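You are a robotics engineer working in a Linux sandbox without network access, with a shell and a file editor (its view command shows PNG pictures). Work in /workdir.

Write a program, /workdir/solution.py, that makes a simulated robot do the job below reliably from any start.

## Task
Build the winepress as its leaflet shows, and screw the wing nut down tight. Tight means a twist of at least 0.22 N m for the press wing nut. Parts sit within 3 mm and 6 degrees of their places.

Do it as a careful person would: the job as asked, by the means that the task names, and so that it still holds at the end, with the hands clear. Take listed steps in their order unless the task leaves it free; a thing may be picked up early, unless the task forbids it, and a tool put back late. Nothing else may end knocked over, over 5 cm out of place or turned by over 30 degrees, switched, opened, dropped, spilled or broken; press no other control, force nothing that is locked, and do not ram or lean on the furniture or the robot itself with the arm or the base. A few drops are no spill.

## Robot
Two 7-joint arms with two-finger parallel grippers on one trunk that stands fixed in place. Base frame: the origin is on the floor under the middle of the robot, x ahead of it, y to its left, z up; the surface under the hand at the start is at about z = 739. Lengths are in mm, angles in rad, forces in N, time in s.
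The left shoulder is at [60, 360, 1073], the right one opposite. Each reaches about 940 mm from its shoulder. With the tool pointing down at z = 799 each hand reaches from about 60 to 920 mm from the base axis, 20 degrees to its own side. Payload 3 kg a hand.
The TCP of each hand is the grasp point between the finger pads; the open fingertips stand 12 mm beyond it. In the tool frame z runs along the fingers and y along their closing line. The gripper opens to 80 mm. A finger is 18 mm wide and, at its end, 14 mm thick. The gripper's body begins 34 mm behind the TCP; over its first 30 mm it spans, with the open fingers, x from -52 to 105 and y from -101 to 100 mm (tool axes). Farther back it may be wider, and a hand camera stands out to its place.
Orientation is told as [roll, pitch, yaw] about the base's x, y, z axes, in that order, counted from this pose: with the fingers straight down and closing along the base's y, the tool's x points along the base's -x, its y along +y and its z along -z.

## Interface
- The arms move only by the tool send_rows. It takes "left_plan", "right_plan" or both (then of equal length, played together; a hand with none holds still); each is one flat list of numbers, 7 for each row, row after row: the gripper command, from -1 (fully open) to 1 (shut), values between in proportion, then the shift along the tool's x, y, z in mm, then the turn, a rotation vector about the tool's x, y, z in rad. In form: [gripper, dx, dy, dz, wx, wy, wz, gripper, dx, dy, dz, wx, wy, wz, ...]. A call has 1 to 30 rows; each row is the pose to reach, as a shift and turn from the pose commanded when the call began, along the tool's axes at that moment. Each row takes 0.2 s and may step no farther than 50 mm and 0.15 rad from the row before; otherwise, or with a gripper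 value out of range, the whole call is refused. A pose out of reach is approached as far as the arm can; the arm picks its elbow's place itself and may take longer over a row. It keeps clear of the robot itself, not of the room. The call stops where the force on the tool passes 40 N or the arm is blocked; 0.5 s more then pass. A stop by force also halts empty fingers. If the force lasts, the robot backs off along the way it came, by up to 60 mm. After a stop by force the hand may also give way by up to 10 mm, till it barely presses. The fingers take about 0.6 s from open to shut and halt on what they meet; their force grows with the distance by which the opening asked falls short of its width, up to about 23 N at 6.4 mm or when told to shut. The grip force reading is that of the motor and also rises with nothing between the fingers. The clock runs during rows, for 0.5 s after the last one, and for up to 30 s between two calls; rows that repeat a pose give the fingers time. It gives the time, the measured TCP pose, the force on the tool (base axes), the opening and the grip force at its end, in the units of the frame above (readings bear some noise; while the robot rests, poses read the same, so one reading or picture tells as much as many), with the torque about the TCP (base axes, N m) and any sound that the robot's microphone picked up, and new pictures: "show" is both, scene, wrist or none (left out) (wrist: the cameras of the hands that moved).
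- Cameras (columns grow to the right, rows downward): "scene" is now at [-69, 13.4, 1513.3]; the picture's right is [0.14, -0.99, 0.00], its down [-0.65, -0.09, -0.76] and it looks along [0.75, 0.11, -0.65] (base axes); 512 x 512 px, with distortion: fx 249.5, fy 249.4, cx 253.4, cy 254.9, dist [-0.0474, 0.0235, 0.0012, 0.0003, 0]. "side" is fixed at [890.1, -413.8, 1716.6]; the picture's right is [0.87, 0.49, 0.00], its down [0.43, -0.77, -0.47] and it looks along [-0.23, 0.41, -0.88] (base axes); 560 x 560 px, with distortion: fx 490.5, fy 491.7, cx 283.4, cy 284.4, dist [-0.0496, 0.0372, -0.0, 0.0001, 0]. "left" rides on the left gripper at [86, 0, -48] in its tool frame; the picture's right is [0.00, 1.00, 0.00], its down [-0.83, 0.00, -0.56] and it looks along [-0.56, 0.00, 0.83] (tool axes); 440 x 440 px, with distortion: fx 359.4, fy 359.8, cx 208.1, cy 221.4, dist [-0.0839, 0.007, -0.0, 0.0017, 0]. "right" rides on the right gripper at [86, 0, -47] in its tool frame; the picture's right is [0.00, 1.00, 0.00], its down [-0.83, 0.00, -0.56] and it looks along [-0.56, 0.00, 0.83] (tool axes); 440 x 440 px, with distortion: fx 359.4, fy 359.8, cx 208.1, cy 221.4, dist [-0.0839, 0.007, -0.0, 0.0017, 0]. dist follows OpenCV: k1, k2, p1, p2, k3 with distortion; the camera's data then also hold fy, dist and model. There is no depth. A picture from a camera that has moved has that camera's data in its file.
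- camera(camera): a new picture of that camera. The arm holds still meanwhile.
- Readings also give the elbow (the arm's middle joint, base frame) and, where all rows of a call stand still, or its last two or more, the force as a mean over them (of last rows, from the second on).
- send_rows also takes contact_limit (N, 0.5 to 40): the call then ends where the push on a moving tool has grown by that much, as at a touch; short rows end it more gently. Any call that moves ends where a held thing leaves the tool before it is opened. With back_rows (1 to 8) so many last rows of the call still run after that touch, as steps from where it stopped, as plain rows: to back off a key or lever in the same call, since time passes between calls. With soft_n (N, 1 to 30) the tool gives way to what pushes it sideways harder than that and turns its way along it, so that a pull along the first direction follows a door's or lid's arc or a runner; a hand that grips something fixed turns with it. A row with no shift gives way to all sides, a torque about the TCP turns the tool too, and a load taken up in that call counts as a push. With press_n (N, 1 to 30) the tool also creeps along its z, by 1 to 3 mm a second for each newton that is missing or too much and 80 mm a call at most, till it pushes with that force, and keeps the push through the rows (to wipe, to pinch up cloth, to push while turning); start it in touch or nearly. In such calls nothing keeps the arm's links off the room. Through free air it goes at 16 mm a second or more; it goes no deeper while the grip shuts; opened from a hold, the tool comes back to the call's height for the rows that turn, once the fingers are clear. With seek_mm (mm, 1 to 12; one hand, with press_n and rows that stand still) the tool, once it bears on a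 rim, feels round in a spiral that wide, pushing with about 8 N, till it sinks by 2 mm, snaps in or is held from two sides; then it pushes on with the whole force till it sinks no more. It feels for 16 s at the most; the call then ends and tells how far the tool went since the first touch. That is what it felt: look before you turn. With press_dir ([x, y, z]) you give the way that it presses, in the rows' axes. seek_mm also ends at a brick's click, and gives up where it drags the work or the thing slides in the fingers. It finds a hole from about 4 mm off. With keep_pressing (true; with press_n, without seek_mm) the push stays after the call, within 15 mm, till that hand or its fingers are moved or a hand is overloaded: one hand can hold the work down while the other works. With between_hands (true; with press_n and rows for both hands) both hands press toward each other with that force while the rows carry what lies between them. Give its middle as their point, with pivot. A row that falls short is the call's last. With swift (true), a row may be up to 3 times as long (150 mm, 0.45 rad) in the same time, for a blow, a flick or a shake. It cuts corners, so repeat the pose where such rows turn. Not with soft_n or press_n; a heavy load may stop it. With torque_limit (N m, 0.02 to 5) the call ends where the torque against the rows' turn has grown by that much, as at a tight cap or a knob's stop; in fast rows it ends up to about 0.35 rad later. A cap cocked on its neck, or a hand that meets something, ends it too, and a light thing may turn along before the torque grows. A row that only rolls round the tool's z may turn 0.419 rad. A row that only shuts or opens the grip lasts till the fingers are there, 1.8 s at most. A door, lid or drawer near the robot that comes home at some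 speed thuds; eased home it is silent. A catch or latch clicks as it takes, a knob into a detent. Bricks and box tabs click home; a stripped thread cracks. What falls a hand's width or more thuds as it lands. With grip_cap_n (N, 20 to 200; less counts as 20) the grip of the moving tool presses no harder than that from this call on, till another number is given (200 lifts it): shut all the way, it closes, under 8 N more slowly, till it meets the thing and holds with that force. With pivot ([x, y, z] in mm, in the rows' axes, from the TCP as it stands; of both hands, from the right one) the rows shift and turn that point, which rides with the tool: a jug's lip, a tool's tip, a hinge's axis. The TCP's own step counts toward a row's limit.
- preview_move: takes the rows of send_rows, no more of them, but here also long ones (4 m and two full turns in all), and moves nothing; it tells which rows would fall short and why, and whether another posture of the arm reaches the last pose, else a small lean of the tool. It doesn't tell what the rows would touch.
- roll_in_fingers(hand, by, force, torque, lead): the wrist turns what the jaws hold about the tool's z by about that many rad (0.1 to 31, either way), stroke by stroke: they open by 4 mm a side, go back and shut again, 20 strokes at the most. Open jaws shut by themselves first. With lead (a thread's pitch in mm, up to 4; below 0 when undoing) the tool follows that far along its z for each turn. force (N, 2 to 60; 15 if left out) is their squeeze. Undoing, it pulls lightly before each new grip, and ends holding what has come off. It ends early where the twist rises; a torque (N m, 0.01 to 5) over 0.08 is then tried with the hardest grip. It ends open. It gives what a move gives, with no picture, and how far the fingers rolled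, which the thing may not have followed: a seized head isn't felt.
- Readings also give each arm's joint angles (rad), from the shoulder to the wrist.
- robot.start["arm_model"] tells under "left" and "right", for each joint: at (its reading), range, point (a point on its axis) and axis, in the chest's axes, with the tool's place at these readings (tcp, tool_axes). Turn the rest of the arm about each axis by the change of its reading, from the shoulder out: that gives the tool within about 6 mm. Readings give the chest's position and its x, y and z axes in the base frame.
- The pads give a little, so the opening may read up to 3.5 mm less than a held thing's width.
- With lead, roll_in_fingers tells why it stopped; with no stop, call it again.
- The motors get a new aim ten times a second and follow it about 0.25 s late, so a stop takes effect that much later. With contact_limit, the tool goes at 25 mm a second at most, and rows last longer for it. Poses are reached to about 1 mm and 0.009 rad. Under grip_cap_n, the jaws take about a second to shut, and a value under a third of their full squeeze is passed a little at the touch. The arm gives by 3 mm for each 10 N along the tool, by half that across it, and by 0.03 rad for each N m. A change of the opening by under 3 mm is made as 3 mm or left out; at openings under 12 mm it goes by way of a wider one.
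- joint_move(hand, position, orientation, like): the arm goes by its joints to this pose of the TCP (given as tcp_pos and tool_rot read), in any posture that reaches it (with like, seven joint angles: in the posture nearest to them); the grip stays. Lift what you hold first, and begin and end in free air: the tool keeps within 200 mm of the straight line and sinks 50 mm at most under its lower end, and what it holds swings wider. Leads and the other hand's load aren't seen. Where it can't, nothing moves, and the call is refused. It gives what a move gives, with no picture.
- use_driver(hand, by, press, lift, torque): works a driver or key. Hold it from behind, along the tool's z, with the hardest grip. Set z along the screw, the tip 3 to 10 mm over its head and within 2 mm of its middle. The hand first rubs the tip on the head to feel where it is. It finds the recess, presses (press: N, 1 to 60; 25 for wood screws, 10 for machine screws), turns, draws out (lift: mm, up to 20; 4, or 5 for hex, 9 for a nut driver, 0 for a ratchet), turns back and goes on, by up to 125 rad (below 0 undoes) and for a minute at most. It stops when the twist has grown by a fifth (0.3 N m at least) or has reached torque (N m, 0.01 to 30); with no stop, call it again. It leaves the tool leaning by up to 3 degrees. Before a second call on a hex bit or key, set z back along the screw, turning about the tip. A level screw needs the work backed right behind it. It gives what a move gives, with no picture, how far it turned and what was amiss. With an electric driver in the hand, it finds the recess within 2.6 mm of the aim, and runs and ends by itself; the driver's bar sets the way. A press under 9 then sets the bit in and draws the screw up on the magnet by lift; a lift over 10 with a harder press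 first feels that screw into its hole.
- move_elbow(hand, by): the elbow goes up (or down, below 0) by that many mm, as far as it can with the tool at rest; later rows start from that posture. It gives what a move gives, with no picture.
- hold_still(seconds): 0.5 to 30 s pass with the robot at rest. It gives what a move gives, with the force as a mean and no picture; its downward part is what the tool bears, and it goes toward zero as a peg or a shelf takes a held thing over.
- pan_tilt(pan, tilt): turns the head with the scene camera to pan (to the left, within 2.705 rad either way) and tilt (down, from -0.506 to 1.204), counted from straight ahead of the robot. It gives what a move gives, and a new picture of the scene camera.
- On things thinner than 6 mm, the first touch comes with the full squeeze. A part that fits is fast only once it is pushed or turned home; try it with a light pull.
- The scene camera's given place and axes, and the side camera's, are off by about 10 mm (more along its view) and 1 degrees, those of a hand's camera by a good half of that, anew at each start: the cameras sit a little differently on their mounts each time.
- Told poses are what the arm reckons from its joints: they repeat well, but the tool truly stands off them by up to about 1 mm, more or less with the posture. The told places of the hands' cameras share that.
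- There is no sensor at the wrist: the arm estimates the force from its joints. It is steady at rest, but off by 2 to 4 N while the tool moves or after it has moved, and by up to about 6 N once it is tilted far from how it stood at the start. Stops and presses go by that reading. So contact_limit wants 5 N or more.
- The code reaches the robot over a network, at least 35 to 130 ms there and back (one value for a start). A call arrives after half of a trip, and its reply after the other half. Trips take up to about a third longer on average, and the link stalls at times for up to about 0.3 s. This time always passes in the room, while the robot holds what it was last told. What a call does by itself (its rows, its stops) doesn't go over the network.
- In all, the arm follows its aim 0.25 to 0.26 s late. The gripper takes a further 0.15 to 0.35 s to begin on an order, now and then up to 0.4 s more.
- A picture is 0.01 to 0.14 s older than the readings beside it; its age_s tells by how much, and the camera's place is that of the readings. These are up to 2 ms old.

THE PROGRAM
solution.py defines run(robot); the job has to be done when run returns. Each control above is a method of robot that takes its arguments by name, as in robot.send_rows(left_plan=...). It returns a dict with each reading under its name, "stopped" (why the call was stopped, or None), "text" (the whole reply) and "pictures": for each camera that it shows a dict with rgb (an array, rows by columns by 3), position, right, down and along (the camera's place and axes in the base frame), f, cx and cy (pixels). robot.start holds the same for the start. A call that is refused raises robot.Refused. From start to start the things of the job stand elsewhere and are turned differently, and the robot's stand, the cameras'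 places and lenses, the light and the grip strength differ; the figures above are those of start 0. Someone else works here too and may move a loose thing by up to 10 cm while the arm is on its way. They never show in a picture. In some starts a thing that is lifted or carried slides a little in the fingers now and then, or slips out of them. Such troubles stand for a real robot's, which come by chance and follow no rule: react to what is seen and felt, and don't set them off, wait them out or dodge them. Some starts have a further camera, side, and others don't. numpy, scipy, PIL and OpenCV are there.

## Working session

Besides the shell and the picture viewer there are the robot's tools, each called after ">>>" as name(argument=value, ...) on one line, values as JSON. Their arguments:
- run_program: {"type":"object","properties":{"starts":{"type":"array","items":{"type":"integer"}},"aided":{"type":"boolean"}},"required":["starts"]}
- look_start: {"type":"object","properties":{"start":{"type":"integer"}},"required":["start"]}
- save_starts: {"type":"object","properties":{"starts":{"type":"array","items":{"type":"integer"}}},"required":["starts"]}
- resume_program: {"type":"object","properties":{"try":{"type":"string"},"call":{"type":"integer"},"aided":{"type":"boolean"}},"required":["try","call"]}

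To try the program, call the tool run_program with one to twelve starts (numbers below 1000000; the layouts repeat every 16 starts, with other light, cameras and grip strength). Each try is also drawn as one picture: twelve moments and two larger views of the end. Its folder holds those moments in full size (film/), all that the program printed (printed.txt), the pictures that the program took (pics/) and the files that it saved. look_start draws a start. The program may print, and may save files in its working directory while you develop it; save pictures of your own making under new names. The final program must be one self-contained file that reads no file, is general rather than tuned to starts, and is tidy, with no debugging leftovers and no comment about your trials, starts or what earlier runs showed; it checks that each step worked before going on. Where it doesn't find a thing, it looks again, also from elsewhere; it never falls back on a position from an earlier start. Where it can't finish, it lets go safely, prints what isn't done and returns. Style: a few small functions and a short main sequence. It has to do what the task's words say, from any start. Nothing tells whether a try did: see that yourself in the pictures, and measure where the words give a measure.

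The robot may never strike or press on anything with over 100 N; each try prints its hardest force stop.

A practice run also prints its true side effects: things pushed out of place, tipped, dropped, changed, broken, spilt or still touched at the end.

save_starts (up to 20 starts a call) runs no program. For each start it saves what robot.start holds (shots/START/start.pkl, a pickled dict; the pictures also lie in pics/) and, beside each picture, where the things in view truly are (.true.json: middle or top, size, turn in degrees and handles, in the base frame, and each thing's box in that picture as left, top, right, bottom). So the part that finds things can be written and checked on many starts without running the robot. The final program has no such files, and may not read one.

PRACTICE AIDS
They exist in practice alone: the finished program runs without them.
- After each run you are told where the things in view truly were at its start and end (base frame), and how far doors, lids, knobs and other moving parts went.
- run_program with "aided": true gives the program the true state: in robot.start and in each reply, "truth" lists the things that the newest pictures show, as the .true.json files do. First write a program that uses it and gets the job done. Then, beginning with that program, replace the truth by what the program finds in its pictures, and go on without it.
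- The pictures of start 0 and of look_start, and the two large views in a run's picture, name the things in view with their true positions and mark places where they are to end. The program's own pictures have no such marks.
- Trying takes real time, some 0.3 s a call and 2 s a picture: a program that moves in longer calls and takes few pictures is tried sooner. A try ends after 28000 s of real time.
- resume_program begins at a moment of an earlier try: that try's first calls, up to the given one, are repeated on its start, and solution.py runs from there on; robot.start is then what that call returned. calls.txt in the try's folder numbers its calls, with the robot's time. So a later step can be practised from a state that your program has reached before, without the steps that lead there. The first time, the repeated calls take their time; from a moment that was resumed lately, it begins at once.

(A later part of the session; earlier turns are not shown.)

```bash
cd /workdir && cat src/f_job.py
```

```text
# ---------------------------------------------------------------------------------------- the job

# The leaflet's steps: which parts go to which seats, in the frame of the press.
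STEPS = [
    (BOARDS, [upright(0.5 * side, 0, FLOOR, -side * pi / 2) for side in (1, -1)]),
    (BLOCKS, [upright(0, 26.1 * side, FLOOR + 29) for side in (1, -1)]),
    (BLOCKS, [upright(26.1 * side, 0, FLOOR + 54, pi / 2) for side in (1, -1)]),
    (STAVES, [upright(yaw=k * pi / 5) @ upright(SOCKET_RADIUS, 0, FLOOR) for k in range(10)]),
    (HOOPS, [upright(0, 0, FLOOR + 66, pi / 2)]),
    (PLATES, [upright(0, 0, FLOOR + 84)]),
    (NUTS, [upright(0, 0, FLOOR + 115.4)]),
]
NUT_DOWN = FLOOR + 105.0
PITCH = 1.75
TIGHT = 0.55  # N m; what is asked for, with room for the error of the arm's estimate


class Bench:
    """The two hands and all that is known to be on the table."""

    def __init__(self, robot):
        self.hands = [Hand(robot, side) for side in SIDES]
        self.things = []
        self.press = None

    def parts(self, kind):
        return [thing for thing in self.things if thing.kind is kind]

    def seats(self, kind):
        return [self.press.pose @ seat for sort, seats in STEPS if sort is kind for seat in seats]

    def on_press(self, part):
        x, y, z = apply(inv(self.press.pose), part.middle)
        return np.hypot(x, y) < 100 and z > FLOOR

    def room(self, *without):
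        return Room([thing for thing in self.things if thing not in without])

    def shapes(self, *without):
        return [(thing.shape, thing.pose) for thing in self.things if thing not in without]

    def other(self, hand):
        return next(other for other in self.hands if other is not hand)

    def way(self, hand, end):
        """The corners of a way over everything to the end, for the hand and what it holds, or None."""
        room, boxes = self.room(hand.load), gripper_boxes(hand.gap)
        if hand.load:
            boxes = np.vstack([boxes, load_box(hand.load.shape, hand.held)])
        return room.route(hand, hand.aim, end, boxes, margin=4) or room.route(hand, hand.aim, end, boxes, margin=0)

    def travel(self, hand, end):
        corners = self.way(hand, end)
        if not corners:
            raise Stuck(f"the {hand.side} hand finds no free way")
        hand.move(corners[0], step=25)
        hand.move(*corners[1:-1])
        hand.move(end, step=25)

    def park(self, hand):
        if apart(hand.aim, hand.rest)[0] > 20:
            self.travel(hand, hand.rest)

    def ready(self, hand):
        """Gets the other hand out of the way, and this one's arm into a posture with room to move."""
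        self.park(self.other(hand))
        if hand.wound:
            self.park(hand)
            hand.unwind()


# ------------------------------------------------------------------------------------ finding things

WORK_AREA = (510, 1060, -520, 620)
SLANTS = (0.45, 0.6, 0.3, 0.75, 0.9, 0.1, -0.1, -0.3)
SURVEY = {"left": [(750, 430), (750, 150)], "right": [(720, -300), (720, -80)]}
ON_TABLE = [2, 2, 0.7, 0.003, 0.003, 0.04]
ANY_WAY = [2, 2, 2, 0.03, 0.03, 0.03]


def rough_press(view):
    """The press as one picture of an uncalibrated camera shows it."""
    pose, _ = Search(PRESS, [view], (540, 900, -120, 320)).candidates(np.eye(4), 1)[0]
    pose, score = fit(PRESS, pose, [view], [4, 4, 6, 0.01, 0.01, 0.03])
    turns = [pose @ upright(yaw=k * pi / 5) for k in range(10)]
    pose = max(turns, key=lambda turn: fit(SPOUT, turn, [view], [0.2] * 3 + [0.001] * 3)[1])
    return upright(*pose[:2, 3], TABLE, yaw_and_lean(pose[:3, :3])[0]), score


def calibrate(hand):
    """Finds the press, and from several views of it how the hand's camera truly sits."""
    for y in (100, 0, 200):
        hand.move(viewpoint((720, y, FLOOR + TABLE), 380, -0.35 * hand.sign, 0.55))
        press, score = rough_press(hand.look())
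        if score > 0.5:
            break
    else:
        raise Trouble("the press was not found")
    middle = apply(press, (0, 0, FLOOR + 15))
    bearing = np.arctan2(*(middle - hand.shoulder)[1::-1])
    belief = Belief([5, 5, 7, 0.012, 0.012, 0.012, 7, 7, 0.7, 0.001, 0.001, 0.03])
    for turn, distance, slant in ((0, 330, 0.45), (1.25, 250, 0.85), (0, 260, 0.6), (-1.25, 250, 0.85), (0, 250, 0.95)):
        pose = viewpoint(middle, distance, bearing + turn, slant)
        if hand.reaches(pose):
            hand.move(pose)
            view = hand.look()
            belief.cov[6:9, 6:9] += 0.1 * np.eye(3)
            belief.update(view, PRESS, lambda x: view.told @ inv(view.told @ nudge(x[:6])) @ press @ nudge(x[6:]))
    hand.mount = nudge(belief.mean[:6])
    return press @ nudge(belief.mean[6:])


def overlap(shape, pose, other, place, depth):
    return other.holds(apply(inv(place) @ pose, shape.cloud), -depth).any()


def find(bench, shape, views, area=WORK_AREA, spread=ON_TABLE):
    """The poses at which the views show this shape on the table, the clearest first."""
    known, found = bench.shapes(), []
    for pose, merit in Search(shape, views, area, known).candidates(np.eye(4), 7):
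        if shape is LEAFLET and pose[0, 0] < 0:
            pose = pose @ upright(yaw=pi)
        pose, score = fit(shape, pose, views, spread, known)
        if merit > 0.35 and score > 0.4:
            found.append((merit * merit * score, raised(pose, TABLE - pose[2, 3])))
    poses = []
    for _, pose in sorted(found, key=lambda entry: -entry[0]):
        if not any(overlap(shape, pose, shape, other, 1.5) for other in poses):
            poses.append(pose)
    return poses


def look_at(bench, spot, turns, distance):
    """Up to four pictures of a spot by the nearer hand, from directions turned off its own."""
    hand = min(bench.hands, key=lambda hand: norm(hand.shoulder[:2] - spot[:2]))
    bench.ready(hand)
    hand.open(80)
    bearing, views = np.arctan2(*(spot - hand.shoulder)[1::-1]), []
    for turn in turns:
        poses = (viewpoint(spot, distance, bearing + turn * hand.sign, slant) for slant in SLANTS)
        pose = next((pose for pose in poses if hand.reaches(pose) and bench.way(hand, pose)), None)
        if pose is not None and len(views) < 4:
            bench.travel(hand, pose)
            views.append(hand.look())
    return views


def look_round(bench, spot):
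    return look_at(bench, np.array([*spot[:2], TABLE + 30]), (1.2, 0, -1.2, -pi, -2.2, -0.6, 0.6, 2.2), 310)


def look_all_over(bench):
    spots = (np.array([x, y, TABLE]) for y in (-330, -90, 150, 420) for x in (620, 840))
    return [view for spot in spots for view in look_at(bench, spot, (0.5, -0.5), 420)]


def take_stock(bench, views):
    """Finds everything on the table in the views; tells whether nothing is missing."""
    bench.things = [bench.press]
    for pose in find(bench, FULL_RACK, views)[:2]:
        bench.things += [Thing(RACK, pose)] + [Thing(STAVE, pose @ slot, STAVES) for slot in SLOTS]
    leaflets = find(bench, LEAFLET, views, (780, *WORK_AREA[1:]), [2, 25, 0.5, 0.002, 0.03, 0.02])
    bench.things += [Thing(LEAFLET, pose) for pose in leaflets[:1]]
    for kind in (HOOPS, BOARDS, BLOCKS, PLATES, NUTS):
        poses = find(bench, kind.shape, views)[:len(bench.seats(kind))]
        bench.things += [Thing(kind.shape, pose, kind) for pose in poses]
    return bool(leaflets) and all(len(bench.parts(kind)) == len(bench.seats(kind)) for kind, _ in STEPS)


def survey(bench):
    """Calibrates both hands and finds everything on the table."""
    views, presses = [], []
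    for hand in bench.hands:
        for x, y in SURVEY[hand.side]:
            hand.move(viewpoint((x, y, TABLE), 470, 0, 0.3))
            views.append(hand.look())
        hand.table_tint = np.median(views[-2].tint, axis=(0, 1))
        presses.append(calibrate(hand))
        hand.move(hand.rest)
    bench.press = Thing(PRESS, presses[0])
    if not take_stock(bench, views):
        take_stock(bench, views + look_all_over(bench))


def can_lie(shape, pose, others):
    """Whether a shape at this pose lies on the table or on something, and in nothing."""
    bearers = (other for other in others if other[0] is not LEAFLET)
    borne = apply(pose, shape.cloud)[:, 2].min() < TABLE + 6 or any(overlap(shape, pose, *b, -5) for b in bearers)
    return borne and not any(overlap(shape, pose, *other, 3) for other in others)


def hunt(bench, part, views, area):
    """The pose in which the views show the part best, and how well they do."""
    known, shape = bench.shapes(part), part.shape
    poses = Hunt(shape, views, area, known).candidates([(0, 0, 1), *part.kind.ups]) + part.trail[-3:]
    fits = [fit(shape, pose, views, ANY_WAY, known) for pose in poses]
    fits = [(pose, score) for pose, score in fits if can_lie(shape, pose, known)]
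    return max(fits, key=lambda entry: entry[1], default=(part.pose, 0))


def hunt_round(bench, part, spot):
    return hunt(bench, part, look_round(bench, spot), np.repeat(spot[:2], 2) + [-190, 190, -190, 190])


def relocate(bench, part):
    """Finds a part that is no longer where it was: round that place first, then all over the table."""
    spot = part.middle
    part.trail.append(part.pose)
    part.pose = raised(part.pose, -500)
    finds = [hunt_round(bench, part, spot)]
    if finds[0][1] < part.shape.clear + 0.24:
        pose, _ = hunt(bench, part, look_all_over(bench), WORK_AREA)
        finds.append(hunt_round(bench, part, Thing(part.shape, pose).middle))
    pose, score = max(finds, key=lambda entry: entry[1])
    if score < part.shape.clear + 0.12:
        raise Trouble(f"the {part.kind.name} was not found again")
    same_both_ways = part.kind is HOOPS
    part.pose = pose @ nudge([0, 0, HOOP.bounds[1, 2], pi, 0, 0]) if same_both_ways and pose[2, 2] < 0 else pose


# ------------------------------------------------------------------------------------ handling parts

IN_HAND = [1.8, 1.2, 1.5, 0.01, 0.04, 0.012]
UNMOVED = [0.7, 0.7, 1.2, 0.007, 0.007, 0.01]
AT_REST = [1.5, 1.5, 2, 0.02, 0.02, 0.02]
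PRESS_DRIFT = [1.5, 1.5, 0.7, 0.002, 0.002, 0.005]
TIPPED = nudge([0, 0, 0.3, 0, -0.062, 0])  # a stave that leans inward as far as its socket lets it


def seen_shift(bench, view):
    """How the press, and all with it, stands off its known pose for this hand's present posture."""
    pose, _ = fit(PRESS, bench.press.pose, [view], PRESS_DRIFT, bench.shapes(bench.press))
    return pose @ inv(bench.press.pose)


def take(bench, move):
    """Looks at the part from close by and grips it; returns that view."""
    hand, part, grip = move.hand, move.part, move.grip
    bench.ready(hand)
    hand.open(grip.opening)
    bench.travel(hand, drawn_back(grip.on(part.pose), LOOK_HEIGHT))
    view = hand.look()
    pose, score = fit(part.shape, part.pose, [view], ON_TABLE, bench.shapes(part))
    if score < part.shape.clear:
        raise Lost(part)
    part.pose = pose
    part.trail.append(pose)
    part.used.append(grip)
    hand.settle(drawn_back(grip.on(pose), 28))
    close_on(hand, part, grip)
    return view


def close_on(hand, part, grip):
    """Goes down over the part and shuts the fingers on it; for dragging, only lightly."""
    target = grip.on(part.pose)
    if hand.lower(drawn_back(target, 2)) and apart(hand.pose, target)[0] > 4:
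        raise Lost(part)
    hand.settle(target)
    part.pose = target @ inv(grip.pose)
    hand.shut(part, grip.width - 2.5 if grip.use == "drag" else 0.0)
    if not -3.6 < hand.gap - grip.width < 2:
        raise Lost(part)


def let_go(hand):
    hand.open(hand.gap + 7 if hand.load else hand.opening)
    hand.move(drawn_back(hand.aim, 20), step=8)
    hand.move(drawn_back(hand.aim, LOOK_HEIGHT - 20), step=20)


def refit_load(bench, hand, view):
    """Measures how the part sits in the fingers, in which it may have sunk or swung."""
    part, fits = hand.load, []
    for swings in ((0,), (-0.12, 0.12, -0.25, 0.25, -0.4, 0.4)):
        for swing, sag in product(swings, (0, 3, 6, 9, -3)):
            guess = raised(view.tool @ nudge([0, 0, 0, 0, swing, 0]) @ hand.held, -sag)
            pose, score = fit(part.shape, guess, [view], IN_HAND, bench.shapes(part), view.tool)
            distance, angle = apart(pose, view.tool @ hand.held)
            fits.append((score - 0.01 * min(6, distance) - 0.3 * angle, pose))
        score, pose = max(fits, key=lambda entry: entry[0])
        if score > part.shape.clear + 0.16:
            break
    if score > part.shape.clear:
        hand.held = inv(view.tool) @ pose


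def line_up(bench, move, hover):
    """Brings the held part down to its hover; returns the move with its goal as seen from there, or None
    if the part has swung so far that the hand has no room at the goal."""
    hand, seen = move.hand, move
    from_above = hand.look()
    for _ in range(3):
        hand.move(seen.goal @ hover @ inv(hand.held), step=10, turn=0.06)
        view = hand.look()
        if move.to_seat:
            seen = move._replace(goal=seen_shift(bench, view) @ move.goal)
        view.twin = from_above.image
        refit_load(bench, hand, view)
        swung = apart(hand.held, inv(move.grip.pose))[1] > 0.06
        if swung and bench.room(move.part).hazard(hand, move.release @ inv(hand.held), hand.gap + 6) == np.inf:
            return None
        distance, angle = apart(view.tool @ hand.held, seen.goal @ hover)
        if distance < 2 and angle < 0.03:
            break
    return seen


def set_in(move, feel):
    """Lowers the lined-up part; tells whether it went all the way."""
    hand, kind = move.hand, move.part.kind
    if move.to_seat:
        hand.settle(raised(move.goal, kind.entry + 2.5) @ inv(hand.held))
    beyond = 4 if not move.to_seat else 0 if kind.slide else 1

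    def short():
        return (hand.pose @ hand.held - move.release)[2, 3] > (2.5 if move.to_seat else 8)

    hand.lower(raised(move.release, -beyond) @ inv(hand.held))
    if feel and short():
        hand.feel_in()
    return not short()


def put(bench, move):
    """Carries the part to its goal and lets go of it there; tells whether that worked."""
    hand, part = move.hand, move.part
    hover = upright(*part.kind.hover) if move.to_seat else frame(15 * move.goal[2, :3])
    bench.travel(hand, raised(move.goal @ hover, 25) @ inv(hand.held))
    for attempt in range(3 if move.to_seat else 1):
        seen = line_up(bench, move, hover)
        if not seen:
            break
        if set_in(seen, feel=attempt > 0):
            let_go(hand)
            part.pose = move.goal
            return True
        hand.move(raised(hand.aim, 25 + (seen.goal @ hover - part.pose)[2, 3]), step=8)
    return False


def set_aside(bench, hand):
    """Sets the held part down somewhere on the table, upright if it can be."""
    part, grip = hand.load, Grip(inv(hand.held), hand.gap)
    places = free_places(bench, part, part.kind.ups)
    costs = grip_costs(bench, part, places, [grip], taking=False)[:, bench.hands.index(hand), 0]
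    costs += [5 * (place[2, 2] < 0.99) + 0.1 * apart(place, part.pose)[1] for place in places]
    for index in np.argsort(costs)[:3]:
        if costs[index] < np.inf and put(bench, Move(hand, part, grip, places[index])):
            return
    raise Trouble(f"there is no place to set the {part.kind.name} down")


def hand_over(bench, move):
    """Holds the part out to the other hand, which takes it; returns the hand that has it after that."""
    giver, taker, part, grip = move.hand, bench.other(move.hand), move.part, move.next_grip
    bench.travel(giver, move.goal @ inv(giver.held))
    taker.open(grip.opening)
    taker.move(*(backed(part.pose @ grip.pose, by) for by in (180, LOOK_HEIGHT)))
    fingers = gripper_shape(move.grip.width), giver.pose
    pose, score = fit(part.shape, part.pose, [taker.look()], [3, 3, 3, 0.05, 0.05, 0.05], [fingers])
    if score > part.shape.clear:
        part.pose = pose
        taker.settle(backed(pose @ grip.pose, 28))
        if not taker.lower(pose @ grip.pose) or apart(taker.pose, pose @ grip.pose)[0] < 4:
            taker.shut(part)
    leaver = giver if taker.load else taker
    leaver.open(leaver.gap + 10)
    leaver.move(backed(leaver.aim, 30), step=8)
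    leaver.move(backed(leaver.aim, 150), leaver.rest)
    return bench.other(leaver)


def drag(move):
    """Draws the held part over the table to its goal; returns the hand."""
    x, y, _ = (move.goal - move.part.pose)[:3, 3]
    move.hand.move(upright(x, y) @ move.hand.aim, step=8)
    let_go(move.hand)
    return move.hand


def carry(bench, move):
    """Lifts the held part and sets it down, at its goal if that works; returns the hand that did so."""
    move.hand.move(raised(move.hand.aim, 20), step=7)
    hand = hand_over(bench, move) if move.next_grip else move.hand
    if move.next_grip or not put(bench, move):
        set_aside(bench, hand)
    return hand


def inspect(bench, hand, part):
    """Measures where a part stands after it was let go; returns the press's shift in that view."""
    view = hand.look()
    shift = seen_shift(bench, view) if bench.on_press(part) else np.eye(4)
    pose, score = fit(part.shape, shift @ part.pose, [view], AT_REST, bench.shapes(part))
    if score < part.shape.clear:
        raise Lost(part)
    part.pose = inv(shift) @ pose
    return shift


def nearest_turn(part, seat):
    """The seat, turned as the part that lies in it is."""
    return min((seat @ upright(yaw=turn) for turn in part.kind.turns), key=lambda goal: apart(part.pose, goal)[1])


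def sits(part, seat, slack=None):
    """Whether the part is in the seat."""
    middle = frame(part.shape.bounds.mean(0))
    distance, angle = apart(part.pose @ middle, nearest_turn(part, seat) @ middle)
    if part.kind.turns is ROUND:
        angle = norm(yaw_and_lean(part.pose[:3, :3])[1])
    return distance < slack and angle < 0.3 if slack else distance < part.kind.slack and angle < part.kind.lean


def true_up(bench, hoop, seat, spot):
    """Lifts the hoop, which is round the staves already, a little by the lug nearer to the spot, and
    sets it down in its very place."""
    costs = grip_costs(bench, hoop, [hoop.pose], LUG_GRIPS, taking=True)[0]
    costs += [hoop.cost(grip) + 0.03 * norm(grip.on(hoop.pose)[:3, 3] - spot) for grip in LUG_GRIPS]
    if costs.min() == np.inf:
        raise Trouble("the hoop is askew and out of reach")
    hand, grip = np.unravel_index(costs.argmin(), costs.shape)
    move = Move(bench.hands[hand], hoop, LUG_GRIPS[grip], nearest_turn(hoop, seat), True)
    view = take(bench, move)
    target = seen_shift(bench, view) @ move.goal @ move.grip.pose
    move.hand.lower(raised(target, 5), force=12)
    move.hand.lower(target, force=12)
    let_go(move.hand)
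    hoop.pose = move.goal
    inspect(bench, move.hand, hoop)


def ease_hoop(bench, part, seats):
    """Trues up the hoop if it is this part and nearly in place, or if it holds this stave tipped inward
    by its stud; tells whether that was the case."""
    near = [seat for seat in seats if sits(part, seat, slack=8)]
    for hoop, seat in zip(bench.parts(HOOPS), bench.seats(HOOPS)):
        if near and (part is hoop or part.kind is STAVES) and sits(hoop, seat, slack=8):
            true_up(bench, hoop, seat, part.middle)
            part.pose = hoop.pose if part is hoop else near[0]
            return True
    return False


def advance(bench, loose, empty):
    """Brings one of the loose parts to an empty seat, or nearer to it; those that fell come first."""
    if ease_hoop(bench, loose[0], empty):
        return
    groups = [[part] for part in loose if part.fallen or bench.on_press(part)] + [loose]
    move = next(filter(None, (plan(bench, group, empty) for group in groups)), None)
    if not move:
        spot = loose[0].middle
        relocate(bench, loose[0])
        if norm(loose[0].middle - spot) < 3:
            raise Trouble(f"no way was found to take the {loose[0].kind.name} to its place")
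        return
    take(bench, move)
    hand = drag(move) if move.grip.use == "drag" else carry(bench, move)
    inspect(bench, hand, move.part)


def empty_hands(bench):
    """Sets down what a hand still holds, and draws the fingers out of the work."""
    for hand in bench.hands:
        if hand.load:
            part = hand.load
            set_aside(bench, hand)
            inspect(bench, hand, part)
        elif hand.aim[2, 3] < TABLE + 230:
            let_go(hand)


def recover(bench, part):
    """Lets go of whatever is left in the fingers and finds the lost part."""
    for hand in bench.hands:
        if apart(hand.aim, hand.rest)[0] > 20:
            let_go(hand)
    relocate(bench, part)


def try_to(action, bench, *arguments):
    """Does the action and returns its result; if it goes wrong, gets ready for another try."""
    try:
        try:
            return action(bench, *arguments)
        except Stuck:
            empty_hands(bench)
    except Lost as lost:
        recover(bench, lost.part)
    return None


def empty_seats(bench, kind, seats):
    seats = [bench.press.pose @ seat for seat in seats]
    return [seat for seat in seats if not any(sits(part, seat) for part in bench.parts(kind))]


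def fill(bench, kind, seats):
    """Does one step of the leaflet."""
    for _ in range(2 * len(seats) + 10):
        empty = empty_seats(bench, kind, seats)
        loose = [part for part in bench.parts(kind) if not any(sits(part, seat) for seat in bench.seats(kind))]
        if not empty:
            return
        if not loose:
            raise Trouble(f"a {kind.name} is missing")
        try_to(advance, bench, loose, empty)
    raise Trouble(f"not every {kind.name} is in its place")


def check_on(bench, part, views):
    """Sees whether a part on the press has been knocked, unless it is hidden."""
    shape, others = part.shape, bench.shapes(part)
    if sum(len(view.visible(shape, part.pose, others)) for view in views) < 0.6 * len(shape.points):
        return
    guesses = [(part.pose, UNMOVED), (part.pose, AT_REST)]
    if part.kind is STAVES:
        guesses += [(seat @ TIPPED, UNMOVED) for seat in bench.seats(STAVES) if sits(part, seat)]
    fits = [fit(shape, pose, views, spread, others) for pose, spread in guesses]
    pose, score = max(fits, key=lambda entry: entry[1])
    if score < shape.clear - 0.06:
        relocate(bench, part)
    elif score > fits[0][1] + 0.15:
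        part.pose = pose


def still_built(bench, steps):
    """Looks round the press for parts that have been knocked since; tells whether the steps still hold."""
    views = look_round(bench, bench.press.middle)
    for view in views:
        view.told = inv(seen_shift(bench, view)) @ view.told
    for part in bench.things:
        if any(part.kind is kind for kind, _ in steps) and bench.on_press(part):
            check_on(bench, part, views)
    return not any(empty_seats(bench, *step) for step in steps)


def build(bench, steps):
    """Does what is left of these steps, and sees that they all hold."""
    for _ in range(3):
        for step in steps:
            fill(bench, *step)
        if try_to(still_built, bench, steps):
            return
    raise Trouble("its parts do not stay in their places")


def stroke_start(bench, hand, nut):
    """The nut's pose on the spindle's axis, named by the wing that leaves the wrist half a turn."""
    yaw = yaw_and_lean(nut.pose[:3, :3])[0]
    poses = [upright(*bench.press.pose[:2, 3], nut.pose[2, 3], yaw + turn) for turn in (0, pi)]
    return min(poses, key=lambda pose: abs(hand.wrist_turn(pose @ NUT_GRIPS[0].pose) - 1.35))


def half_turn(hand, slowly):
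    """Turns the held nut down by half a turn; tells whether it is tight. Once the twist rises, the
    hand goes on in short steps, in which the pads may slip round the hub till they meet the wings."""
    start = raised(hand.aim, -0.5)
    angles = np.linspace(0, hand.wrist_turn(start) + 1.7, 91 if slowly else 31)
    stages = np.reshape([start @ nudge([0, 0, PITCH * a / (2 * pi), 0, 0, a]) for a in angles[1:]], (-1, 30, 4, 4))
    if not any(hand.play(stage, torque_limit=0.45) or hand.read("torque")[2] > 0.35 for stage in stages):
        return False
    twists = [0.0] * 3
    for _ in range(28):
        hand.play([hand.aim @ upright(yaw=0.04)] * 2)
        twists.append(hand.read("torque")[2])
        if np.mean(twists[-4:]) > TIGHT:
            return True
    return False


def turn_nut(bench, nut):
    """Turns the nut, which is on the spindle, stroke by stroke; tells whether it got tight."""
    grip = NUT_GRIPS[0]
    hand = max(bench.hands, key=lambda hand: hand.spare_reach(nut.pose @ grip.pose))
    bench.ready(hand)
    bench.travel(hand, raised(stroke_start(bench, hand, nut) @ grip.pose, LOOK_HEIGHT))
    shift = inspect(bench, hand, nut)
    for _ in range(24):
        nut.pose = stroke_start(bench, hand, nut)
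        height, nut.pose = nut.pose[2, 3] - bench.press.pose[2, 3] - NUT_DOWN, shift @ nut.pose
        hand.open(grip.opening)
        hand.move(raised(nut.pose @ grip.pose, 30))
        close_on(hand, nut, grip)
        tight = half_turn(hand, slowly=height < 2)
        let_go(hand)
        nut.pose = inv(shift) @ nut.pose
        if tight:
            return height < 3
        shift = inspect(bench, hand, nut)
    return False


def screw_down(bench):
    """Sets the nut on the spindle and screws it down tight."""
    for _, nut in product(range(3), bench.parts(NUTS)):
        if norm((nut.pose - bench.press.pose)[:2, 3]) > 5:
            fill(bench, *STEPS[-1])
        if try_to(turn_nut, bench, nut):
            return
    raise Trouble("the wing nut is not screwed down tight")


def withdraw(bench):
    """Leaves nothing in the fingers and takes both hands away."""
    with suppress(Trouble):
        empty_hands(bench)
    for hand in bench.hands:
        with suppress(Trouble):
            if hand.load:
                hand.lower(raised(hand.aim, TABLE + 15 - hand.aim[2, 3]))
                let_go(hand)
            bench.park(hand)


def run(robot):
    bench = Bench(robot)
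    try:
        survey(bench)
        for count in (3, 4, 6):
            build(bench, STEPS[:count])
        screw_down(bench)
        if not still_built(bench, STEPS[:-1]):
            raise Trouble("a part has come out of its place")
        print("The winepress is built and its wing nut is tight.")
    except Trouble as trouble:
        print(f"The winepress is not finished: {trouble}.")
    withdraw(bench)
```

```bash
cd /workdir && cat src/a_geometry.py src/b_models.py
```

```text
"""Builds the winepress from its parts and screws the wing nut down.

Things are found by fitting their known shapes to the edges in the hand cameras' pictures. Each
part is carried along a path that is checked against all else, and is looked at once it is placed.
Lengths are in mm, angles in rad; a pose is a 4 x 4 matrix in the base frame.
"""
from contextlib import suppress
from functools import cache
from itertools import chain, product
from typing import NamedTuple

import cv2
import numpy as np
from numpy import pi
from numpy.linalg import inv, norm
from scipy.spatial import ConvexHull, KDTree
from scipy.spatial.transform import Rotation

# ------------------------------------------------------------------------------------------ poses

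DOWN = np.diag([-1.0, 1.0, -1.0])


def spin(vector):
    return Rotation.from_rotvec(vector).as_matrix()


def twist(pose):
    return Rotation.from_matrix(pose[:3, :3]).as_rotvec()


def frame(place=(0, 0, 0), axes=np.eye(3)):
    pose = np.eye(4)
    pose[:3, :3], pose[:3, 3] = axes, place
    return pose


def upright(x=0, y=0, z=0, yaw=0):
    return frame((x, y, z), spin([0, 0, yaw]))


def nudge(step):
    return frame(step[:3], spin(step[3:]))


def raised(pose, by):
    return upright(z=by) @ pose


def apply(pose, points):
    return np.asarray(points, float) @ pose[:3, :3].T + pose[:3, 3]


def wrap(angle):
    return (angle + pi) % (2 * pi) - pi


def yaw_and_lean(axes):
    """Splits a rotation into a turn about z and a following turn about a level axis."""
    lean = np.cross([0, 0, 1], axes[:, 2])
    lean *= np.arctan2(norm(lean), axes[2, 2]) / max(norm(lean), 1e-9)
    level = spin(-lean) @ axes
    return np.arctan2(level[1, 0], level[0, 0]), lean


def apart(a, b):
    """The distance and the angle between two poses."""
    return norm(a[:3, 3] - b[:3, 3]), norm(twist(inv(a) @ b))


# ----------------------------------------------------------------------------------------- solids


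def loft(*levels):
    """The corners of a stack of rectangles, each given as z, x0, x1, y0, y1."""
    return np.array([(x, y, z) for z, x0, x1, y0, y1 in levels for x in (x0, x1) for y in (y0, y1)], float)


def box(x0, x1, y0, y1, z0, z1):
    return loft((z0, x0, x1, y0, y1), (z1, x0, x1, y0, y1))


def prism(outline, z0, z1):
    return np.array([(x, y, z) for x, y in outline for z in (z0, z1)], float)


def lathe(*levels, angles=np.arange(36) * pi / 18):
    """The corners of a turned body, with each level given as z, radius."""
    return np.array([(r * np.cos(a), r * np.sin(a), z) for z, r in levels for a in angles])


def hollow(*levels, gap=0.0, count=48):
    """The convex pieces of a turned body with a hole; a gap may open it toward -x."""
    angles = np.linspace(gap - pi, pi - gap, count + 1)
    return [lathe(*levels, angles=angles[i:i + 2]) for i in range(count)]


def ring(r0, r1, z0, z1, gap=0.0):
    return hollow((z0, r0), (z0, r1), (z1, r0), (z1, r1), gap=gap)


def turned(corners, yaw):
    return apply(upright(yaw=yaw), corners)


class Solid:
    """A union of convex solids, each given by its corners."""

    def __init__(self, solids):
        self.corners, self.hulls = solids, [ConvexHull(corners) for corners in solids]
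        planes = [np.unique(hull.equations.round(4), axis=0) for hull in self.hulls]
        self.planes = np.vstack(planes).astype(np.float32)
        self.firsts = np.cumsum([0] + [len(p) for p in planes[:-1]])
        self.bounds = np.array([np.vstack(solids).min(0), np.vstack(solids).max(0)])

    def heights(self, points):
        return points.astype(np.float32) @ self.planes[:, :3].T + self.planes[:, 3]

    def holds(self, points, margin=0.0):
        return (np.maximum.reduceat(self.heights(points), self.firsts, axis=1) < margin).any(1)

    def hides(self, eye, points):
        """Which of the points the shape hides from the eye."""
        a, b = self.heights(points) + 0.08, self.heights(eye[None])
        with np.errstate(divide="ignore", invalid="ignore"):
            t = a / (a - b)
        enter = np.maximum.reduceat(np.where(a > 0, np.where(b > 0, 9, t), 0), self.firsts, axis=1)
        leave = np.minimum.reduceat(np.where((a <= 0) & (b > 0), t, 1), self.firsts, axis=1)
        return (enter < leave).any(1)


class Shape(Solid):
    """A solid with points along its edges and all over it. Its rounded solids show their outline
    alone, and its blind ones only hide things. It counts as seen where a picture confirms the
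    share `clear` of its edges."""

    def __init__(self, colour, solids, rounded=(), blind=(), pitch=2.5, clear=0.46):
        super().__init__([*solids, *rounded, *blind])
        self.colour, self.clear = colour, clear
        rows = [list(self.edge_rows(hull, pitch)) for hull in self.hulls[:len(solids) + len(rounded)]]
        soft = np.repeat(np.arange(len(rows)) >= len(solids), list(map(len, rows)))
        rows = np.array(list(chain(*rows)))
        point, _, n1, n2 = np.hsplit(rows, 4)
        cos = (n1 * n2).sum(1, keepdims=True)
        in1, in2 = (n2 - cos * n1) / np.sqrt(1 - cos ** 2), (n1 - cos * n2) / np.sqrt(1 - cos ** 2)
        seam = self.holds(point + 0.6 * in1 - 0.15 * n1) | self.holds(point + 0.6 * in2 - 0.15 * n2)
        keep = ~(seam | self.holds(point + 0.15 * (n1 + n2)))
        self.points, self.tangents, self.n1, self.n2 = np.hsplit(rows[keep], 4)
        self.sharp = cos[keep, 0] < 0.93
        self.crisp = self.sharp & ~soft[keep]
        faces = [self.face_points(hull.points[face]) for hull in self.hulls for face in hull.simplices]
        cloud = np.vstack([self.points, *self.corners, *faces])
        self.cloud = cloud[np.unique((cloud / 3).round(), axis=0, return_index=True)[1]]

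    @staticmethod
    def edge_rows(hull, pitch):
        """Yields points on the hull's edges, each with its tangent and the two faces' normals."""
        for face, corner in product(range(len(hull.simplices)), range(3)):
            other = hull.neighbors[face, corner]
            n1, n2 = hull.equations[[face, other], :3]
            if other > face and n1 @ n2 < 0.9999:
                a, b = hull.points[np.delete(hull.simplices[face], corner)]
                count = round(norm(b - a) / pitch)
                for i in range(count):
                    yield [*(a + (b - a) * (i + 0.5) / count), *((b - a) / norm(b - a)), *n1, *n2]

    @staticmethod
    def face_points(triangle):
        count = int(np.sqrt(norm(np.cross(*(triangle[1:] - triangle[0])))) / 10)
        shares = [(i, j, count - i - j) for i in range(count + 1) for j in range(count + 1 - i)]
        return np.array(shares) @ triangle / count if count else triangle


# ------------------------------------------------------------------------------------- the things
# Each shape has its origin at its foot. The press has its spout toward -x and its rib along y.

TABLE = 739.0
FLOOR = 56.0
SOCKET_RADIUS, SOCKET_DEPTH = 69.0, 18.0
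SPINDLE_TOP = FLOOR + 124.7
SLOTS = [upright(x, 0, 10) for x in (-100, -50, 0, 50, 100)]


def press_shapes():
    """The whole base, and its spout alone, which tells its turn."""
    top, bevel = FLOOR + SOCKET_DEPTH, FLOOR + SOCKET_DEPTH - 2.6
    inner = loft((FLOOR, 59, 63.69, -9.2, 9.2), (bevel, 59, 63.7, -9.2, 9.2), (top, 59, 62.5, -9.2, 9.2))
    outer = loft((FLOOR, 74.4, 80.4, -11.2, 11.2), (bevel, 74.4, 80.4, -11.2, 11.2), (top, 76, 80.4, -11.2, 11.2))
    wedge = np.array([(x, side * (y + more), z) for z, more in ((FLOOR, 1.1), (bevel, 1.1), (top, 0))
                      for x, y in ((67.3, 2.4), (78.4, 5.9)) for side in (-1, 1)])
    sockets = [turned(solid, (k + shift) * pi / 5)
               for k in range(10) for solid, shift in ((inner, 0), (outer, 0), (wedge, 0.5))]
    spout = [np.array([(x, side * y, FLOOR + z) for y in (13.3, 17.1)
                       for x, z in ((-94, 15), (-94, -2), (-122, 4.7), (-122, -2.8))]) for side in (-1, 1)]
    rib = box(-2.1, 2.1, -55.9, 55.9, FLOOR, FLOOR + 7.5)
    spindle = lathe((FLOOR, 6.1), (SPINDLE_TOP - 4.4, 6.1), (SPINDLE_TOP, 4.2), angles=np.arange(18) * pi / 9)
    rim, pan = ring(93.9, 98.2, FLOOR - 2, FLOOR + 14.9, gap=0.15), lathe((FLOOR - 2, 95), (FLOOR, 95))
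    legs = [turned(loft((0, 82, 108, -12, 12), (FLOOR - 8, 68, 88, -9, 9)), k * 2 * pi / 3) for k in range(3)]
    return Shape("red", [*rim, *sockets, *spout, rib, spindle], blind=[pan, *legs]), Shape("red", spout, blind=[pan])


def notched_bar(y0, y1, z0, top):
    floor = top - 5
    lips = [loft((floor - 1, s * 37.2, s * 42.3, y0, y1), (floor, s * 37.2, s * 42.3, y0, y1),
                 (top, s * 38.4, s * 42.3, y0, y1)) for s in (-1, 1)]
    tooth = loft((floor - 1, -15.2, 15.2, y0, y1), (floor, -15.2, 15.2, y0, y1), (top, -14.2, 14.2, y0, y1))
    return [box(-42.3, 42.3, y0, y1, z0, floor), tooth, *lips]


def board_solids():
    arc = lathe((0, 56.5), angles=np.linspace(0.044, pi - 0.044, 25))[:, :2]
    outlines = ([*arc[:12], (8, 2.5), (5, 8.2)], [*arc[13:], (-8, 2.5), (-5, 8.2)], [*arc[11:14], (5, 8.2), (-5, 8.2)])
    return notched_bar(15.6, 35.7, 12.8, 34) + [prism(outline, 0, 13.8) for outline in outlines]


def stave_solids():
    return [loft((0, -5, 5, -17, 17), (89, -5, 5, -17, 17), (98, -2, 2, -13, 13)), box(-10.7, 10.7, -3, 3, 60, 66)]


def rack_shapes():
    """The empty rack, and one that is full of staves."""
    ends = [-124.5, *(slot[0, 3] + side for slot in SLOTS for side in (-5.8, 5.8)), 124.5]
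    bars = [box(x0, x1, -32, 32, 0, 23.3) for x0, x1 in np.reshape(ends, (-1, 2))]
    rails = [box(-124.5, 124.5, 17.8 * side, 32 * side, 0, 23.3) for side in (-1, 1)]
    staves = [apply(slot, solid) for slot in SLOTS for solid in stave_solids()]
    return (Shape("wood", [box(-124.5, 124.5, -32, 32, 0, 10), *bars, *rails]),
            Shape("wood", [box(-124.5, 124.5, -32, 32, 0, 23.3), *staves]))


def plate_solids():
    """The disc and its hub, with a thin disc on that to stand for the mouth of the hole."""
    mouth = lathe((20, 6.7), (20.8, 6.7), angles=np.arange(18) * pi / 9)
    return [lathe((0, 40.2), (6, 40.2)), lathe((5, 17), (20.5, 17)), mouth]


def nut_shape():
    hub = hollow((0, 6.3), (0, 13.8), (1.2, 15), (21, 15), (22.2, 13.8), (22.2, 7.5), (20.9, 6.3), count=32)
    wing = np.vstack([box(11, 42, -3.2, 3.2, 9.2, 19.3), box(14, 39, -6.1, 6.1, 9.2, 19.3),
                      box(14, 39, -3.2, 3.2, 6.3, 22.1)])
    return Shape("red", hub, rounded=[wing, turned(wing, pi)], pitch=1.5, clear=0.39)


PRESS, SPOUT = press_shapes()
RACK, FULL_RACK = rack_shapes()
LEAFLET = Shape("grey", [apply(nudge([0, 0, 0, 0, 0.49, 0]), box(0, 1.5, -210, 210, 0, 297))], pitch=5)
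BOARD = Shape("plum", board_solids(), pitch=1.5)
BLOCK = Shape("wood", notched_bar(-10.1, 10.1, 0, 30), pitch=1.5)
STAVE = Shape("wood", stave_solids(), pitch=1.5)
HOOP = Shape("grey", ring(77.3, 80.3, 0, 15.5) + [box(s * 79, s * 106, -6.1, 6.1, 0, 15.2) for s in (-1, 1)], clear=0.34)
PLATE = Shape("grey", plate_solids(), pitch=1.5, clear=0.34)
NUT = nut_shape()

# The logarithms of red over green and of red over blue, less those of the table.
TINTS = {"table": (0, 0), "grey": (0.11, 0), "wood": (0.36, 0.52), "plum": (0.4, 0.25), "red": (0.65, 0.6)}


def finger_boxes(gap):
    """The fingers in the tool frame, as x0, x1, y0, y1, z0, z1."""
    steps = ((9, 14, -7, 11.5), (10, 20, -15, -7), (11, 26, -35, -15))
    return [(-x, x, *sorted((s * gap / 2, s * (gap / 2 + y))), z0, z1) for s in (-1, 1) for x, y, z0, z1 in steps]


BODY_BOXES = [(-22, 22, -102, 102, -50, -34), (-26, 26, -102, 102, -72, -50), (-32, 32, -102, 102, -110, -72),
              (-54, -22, -17, 17, -82, -38), (66, 107, -17, 17, -84, -43), (22, 70, -9, 9, -100, -58),
              (-52, 52, -52, 52, -260, -104), (-92, 92, -40, 40, -150, -116), (-40, 40, -92, 92, -150, -116),
              (-72, 72, -72, 72, -150, -116)]
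```

```bash
cd /workdir && cat src/d_arm.py
```

```text
# ------------------------------------------------------------------------------------------- arms

SIDES = {"left": 1, "right": -1}
CAMERA_PLACE = np.array([86.0, 0.0, -47.5])
CAMERA_SLANT = 0.597
REST_JOINTS = [-0.29, -0.5, 0.0, 2.55, 0.0, 1.1, -0.29]


class Trouble(Exception):
    """A step did not work."""


class Stuck(Trouble):
    """An arm did not get where it was to go."""


class Lost(Trouble):
    """A part is not where it was thought to be."""

    def __init__(self, part):
        super().__init__(f"the {part.kind.name} is not where it was")
        self.part = part


def tool_pose(place, yaw, lean=(0, 0, 0)):
    return frame(place, spin(lean) @ spin([0, 0, yaw]) @ DOWN)


def viewpoint(target, distance, yaw, slant):
    """The tool pose from which its camera sees the target, slant rad off the plumb line."""
    heading = spin([0, 0, yaw])
    axes = heading @ spin([0, CAMERA_SLANT - slant, 0]) @ DOWN
    eye = np.asarray(target) - distance * heading @ [np.sin(slant), 0, -np.cos(slant)]
    return frame(eye - axes @ CAMERA_PLACE, axes)


class Hand:
    """One arm with its gripper and camera."""

    def __init__(self, robot, side):
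        self.robot, self.side, self.sign = robot, side, SIDES[side]
        self.reading = dict(robot.start)
        self.shoulder = np.add(self.reading["chest position"], [60, 360 * self.sign, 0])
        self.aim, self.rest = self.pose, tool_pose((430, 470 * self.sign, 1060), 0)
        self.opening = 80.0
        self.load, self.held = None, None  # the part in the fingers and its pose in the tool frame
        self.mount = np.eye(4)
        self.table_tint = np.zeros(2)

    def read(self, name):
        return np.array(self.reading[f"{self.side}_{name}"], float)

    @property
    def pose(self):
        return frame(self.read("tcp_pos"), Rotation.from_euler("xyz", self.read("tool_rot")).as_matrix() @ DOWN)

    @property
    def gap(self):
        return float(self.read("finger_gap"))

    def call(self, control, **arguments):
        try:
            reply = getattr(self.robot, control)(**arguments)
        except self.robot.Refused as refusal:
            raise Stuck(f"{control} was refused: {refusal}") from refusal
        self.reading.update(reply)
        return reply

    def wrist_turn(self, pose):
        """The last joint's angle at this pose, counted from the middle of its range."""
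        arm = pose[:3, 3] - 207 * pose[:3, 2] - self.shoulder
        x, y, _ = (arm - [0, 0, 0.55 * norm(arm[:2])]) @ pose[:3, :3]
        return wrap(0.785 * self.sign - np.arctan2(y, -x))

    def heading(self, pose):
        """The tool's lean, and its yaw with as many whole turns as the wrist needs for it."""
        yaw, lean = yaw_and_lean(pose[:3, :3] @ DOWN)
        x, y, _ = pose[:3, 3] - self.shoulder
        rough = np.arctan2(y, x) - 0.785 * self.sign + self.wrist_turn(pose)
        return rough + wrap(yaw - rough), lean

    def wrist(self, pose):
        """Where the forearm ends at this pose."""
        flange = pose[:3, 3] - 207 * pose[:3, 2]
        inward = self.shoulder - flange
        inward -= (inward @ pose[:3, 2]) * pose[:3, 2]
        return flange + 88 * inward / norm(inward)

    def housing(self, pose):
        """Points along the wrist's housing, which stands out to the right of the forearm."""
        wrist = self.wrist(pose)
        aside = np.cross(self.shoulder - wrist, pose[:3, 2])
        return wrist + np.outer([-10, 45, 95], aside / norm(aside))

    def spare_reach(self, pose):
        """By how much the arm could still stretch at this pose."""
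        return 719.4 - norm(self.wrist(pose) - self.shoulder)

    def reaches(self, pose):
        return self.spare_reach(pose) > 8 and abs(self.wrist_turn(pose)) < 2.92

    def between(self, a, b, step, turn):
        """Poses from after a up to b, turning the way that the wrist allows."""
        (yaw, lean_a), (yaw_b, lean_b) = self.heading(a), self.heading(b)
        by = yaw_b - yaw
        count = int(max(apart(a, b)[0] / step, np.hypot(by, norm(lean_b - lean_a)) / turn)) + 1
        return [tool_pose(a[:3, 3] + t * (b - a)[:3, 3], yaw + t * by, lean_a + t * (lean_b - lean_a))
                for t in np.arange(1, count + 1) / count]

    def play(self, poses, **options):
        """Runs through the poses; returns why the arm stopped early, or None."""
        for first in range(0, len(poses), 30):
            batch = poses[first:first + 30]
            steps = [inv(self.aim) @ pose for pose in batch]
            rows = [float(v) for s in steps for v in (1 - self.opening / 40, *s[:3, 3], *twist(s))]
            reply = self.call("send_rows", **{f"{self.side}_plan": rows}, **options)
            distance, angle = apart(self.pose, batch[-1])
            stopped = reply["stopped"] or ("it fell short" if distance > 8 or angle > 0.08 else None)
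            self.aim = self.pose if stopped else batch[-1]
            if self.load:
                self.load.pose = self.pose @ self.held
                if self.gap < 2 or "left the tool" in str(stopped):
                    raise Lost(self.load)
            if stopped:
                return stopped
        return None

    def move(self, *targets, step=40.0, turn=0.14):
        poses = [self.aim]
        for target in targets:
            poses += self.between(poses[-1], target, step, turn) + [target]
        stopped = self.play(poses[1:])
        if stopped:
            raise Stuck(f"the {self.side} arm stopped on its way: {stopped}")

    def settle(self, target):
        """Moves a short way, slowly, and corrects what the arm's friction leaves of it."""
        self.move(target, step=10, turn=0.06)
        for _ in range(4):
            distance, angle = apart(self.pose, target)
            if distance < 0.4 and angle < 0.004:
                break
            error = inv(self.pose) @ target
            self.play([target @ nudge(0.6 * np.r_[error[:3, 3], twist(error)])] * 2)
            self.aim = target

    def lower(self, target, force=8.0):
        """Goes gently to the target; tells whether it met something on the way."""
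        poses = self.between(self.aim, target, 4, 0.03)
        return self.play(poses + [target], contact_limit=force) is not None

    @property
    def wound(self):
        """Whether the upper arm has turned far from its plain posture, toward the shoulder's stops."""
        return abs(self.read("joint angles")[2]) > 0.9

    def unwind(self):
        """Takes the plain posture at the resting place."""
        self.call("joint_move", hand=self.side, position=self.rest[:3, 3].tolist(), orientation=[0, 0, 0],
                  like=REST_JOINTS)
        self.aim = self.pose

    def feel_in(self):
        """Presses the load down on the rim that it has met, and feels round for the hole."""
        self.play([self.aim] * 2, press_n=8, seek_mm=4, press_dir=[-float(v) for v in self.aim[2, :3]])
        self.aim = self.pose

    def open(self, opening):
        self.opening, self.load = float(min(opening, 80)), None
        self.play([self.aim] * 2)

    def shut(self, part, opening=0.0):
        self.opening, self.load, self.held = opening, part, inv(self.pose) @ part.pose
        self.play([self.aim] * 2)

    def look(self):
        self.call("hold_still", seconds=0.5)
        picture = self.call("camera", camera=self.side)["pictures"][self.side]
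        return View(picture, self)
```

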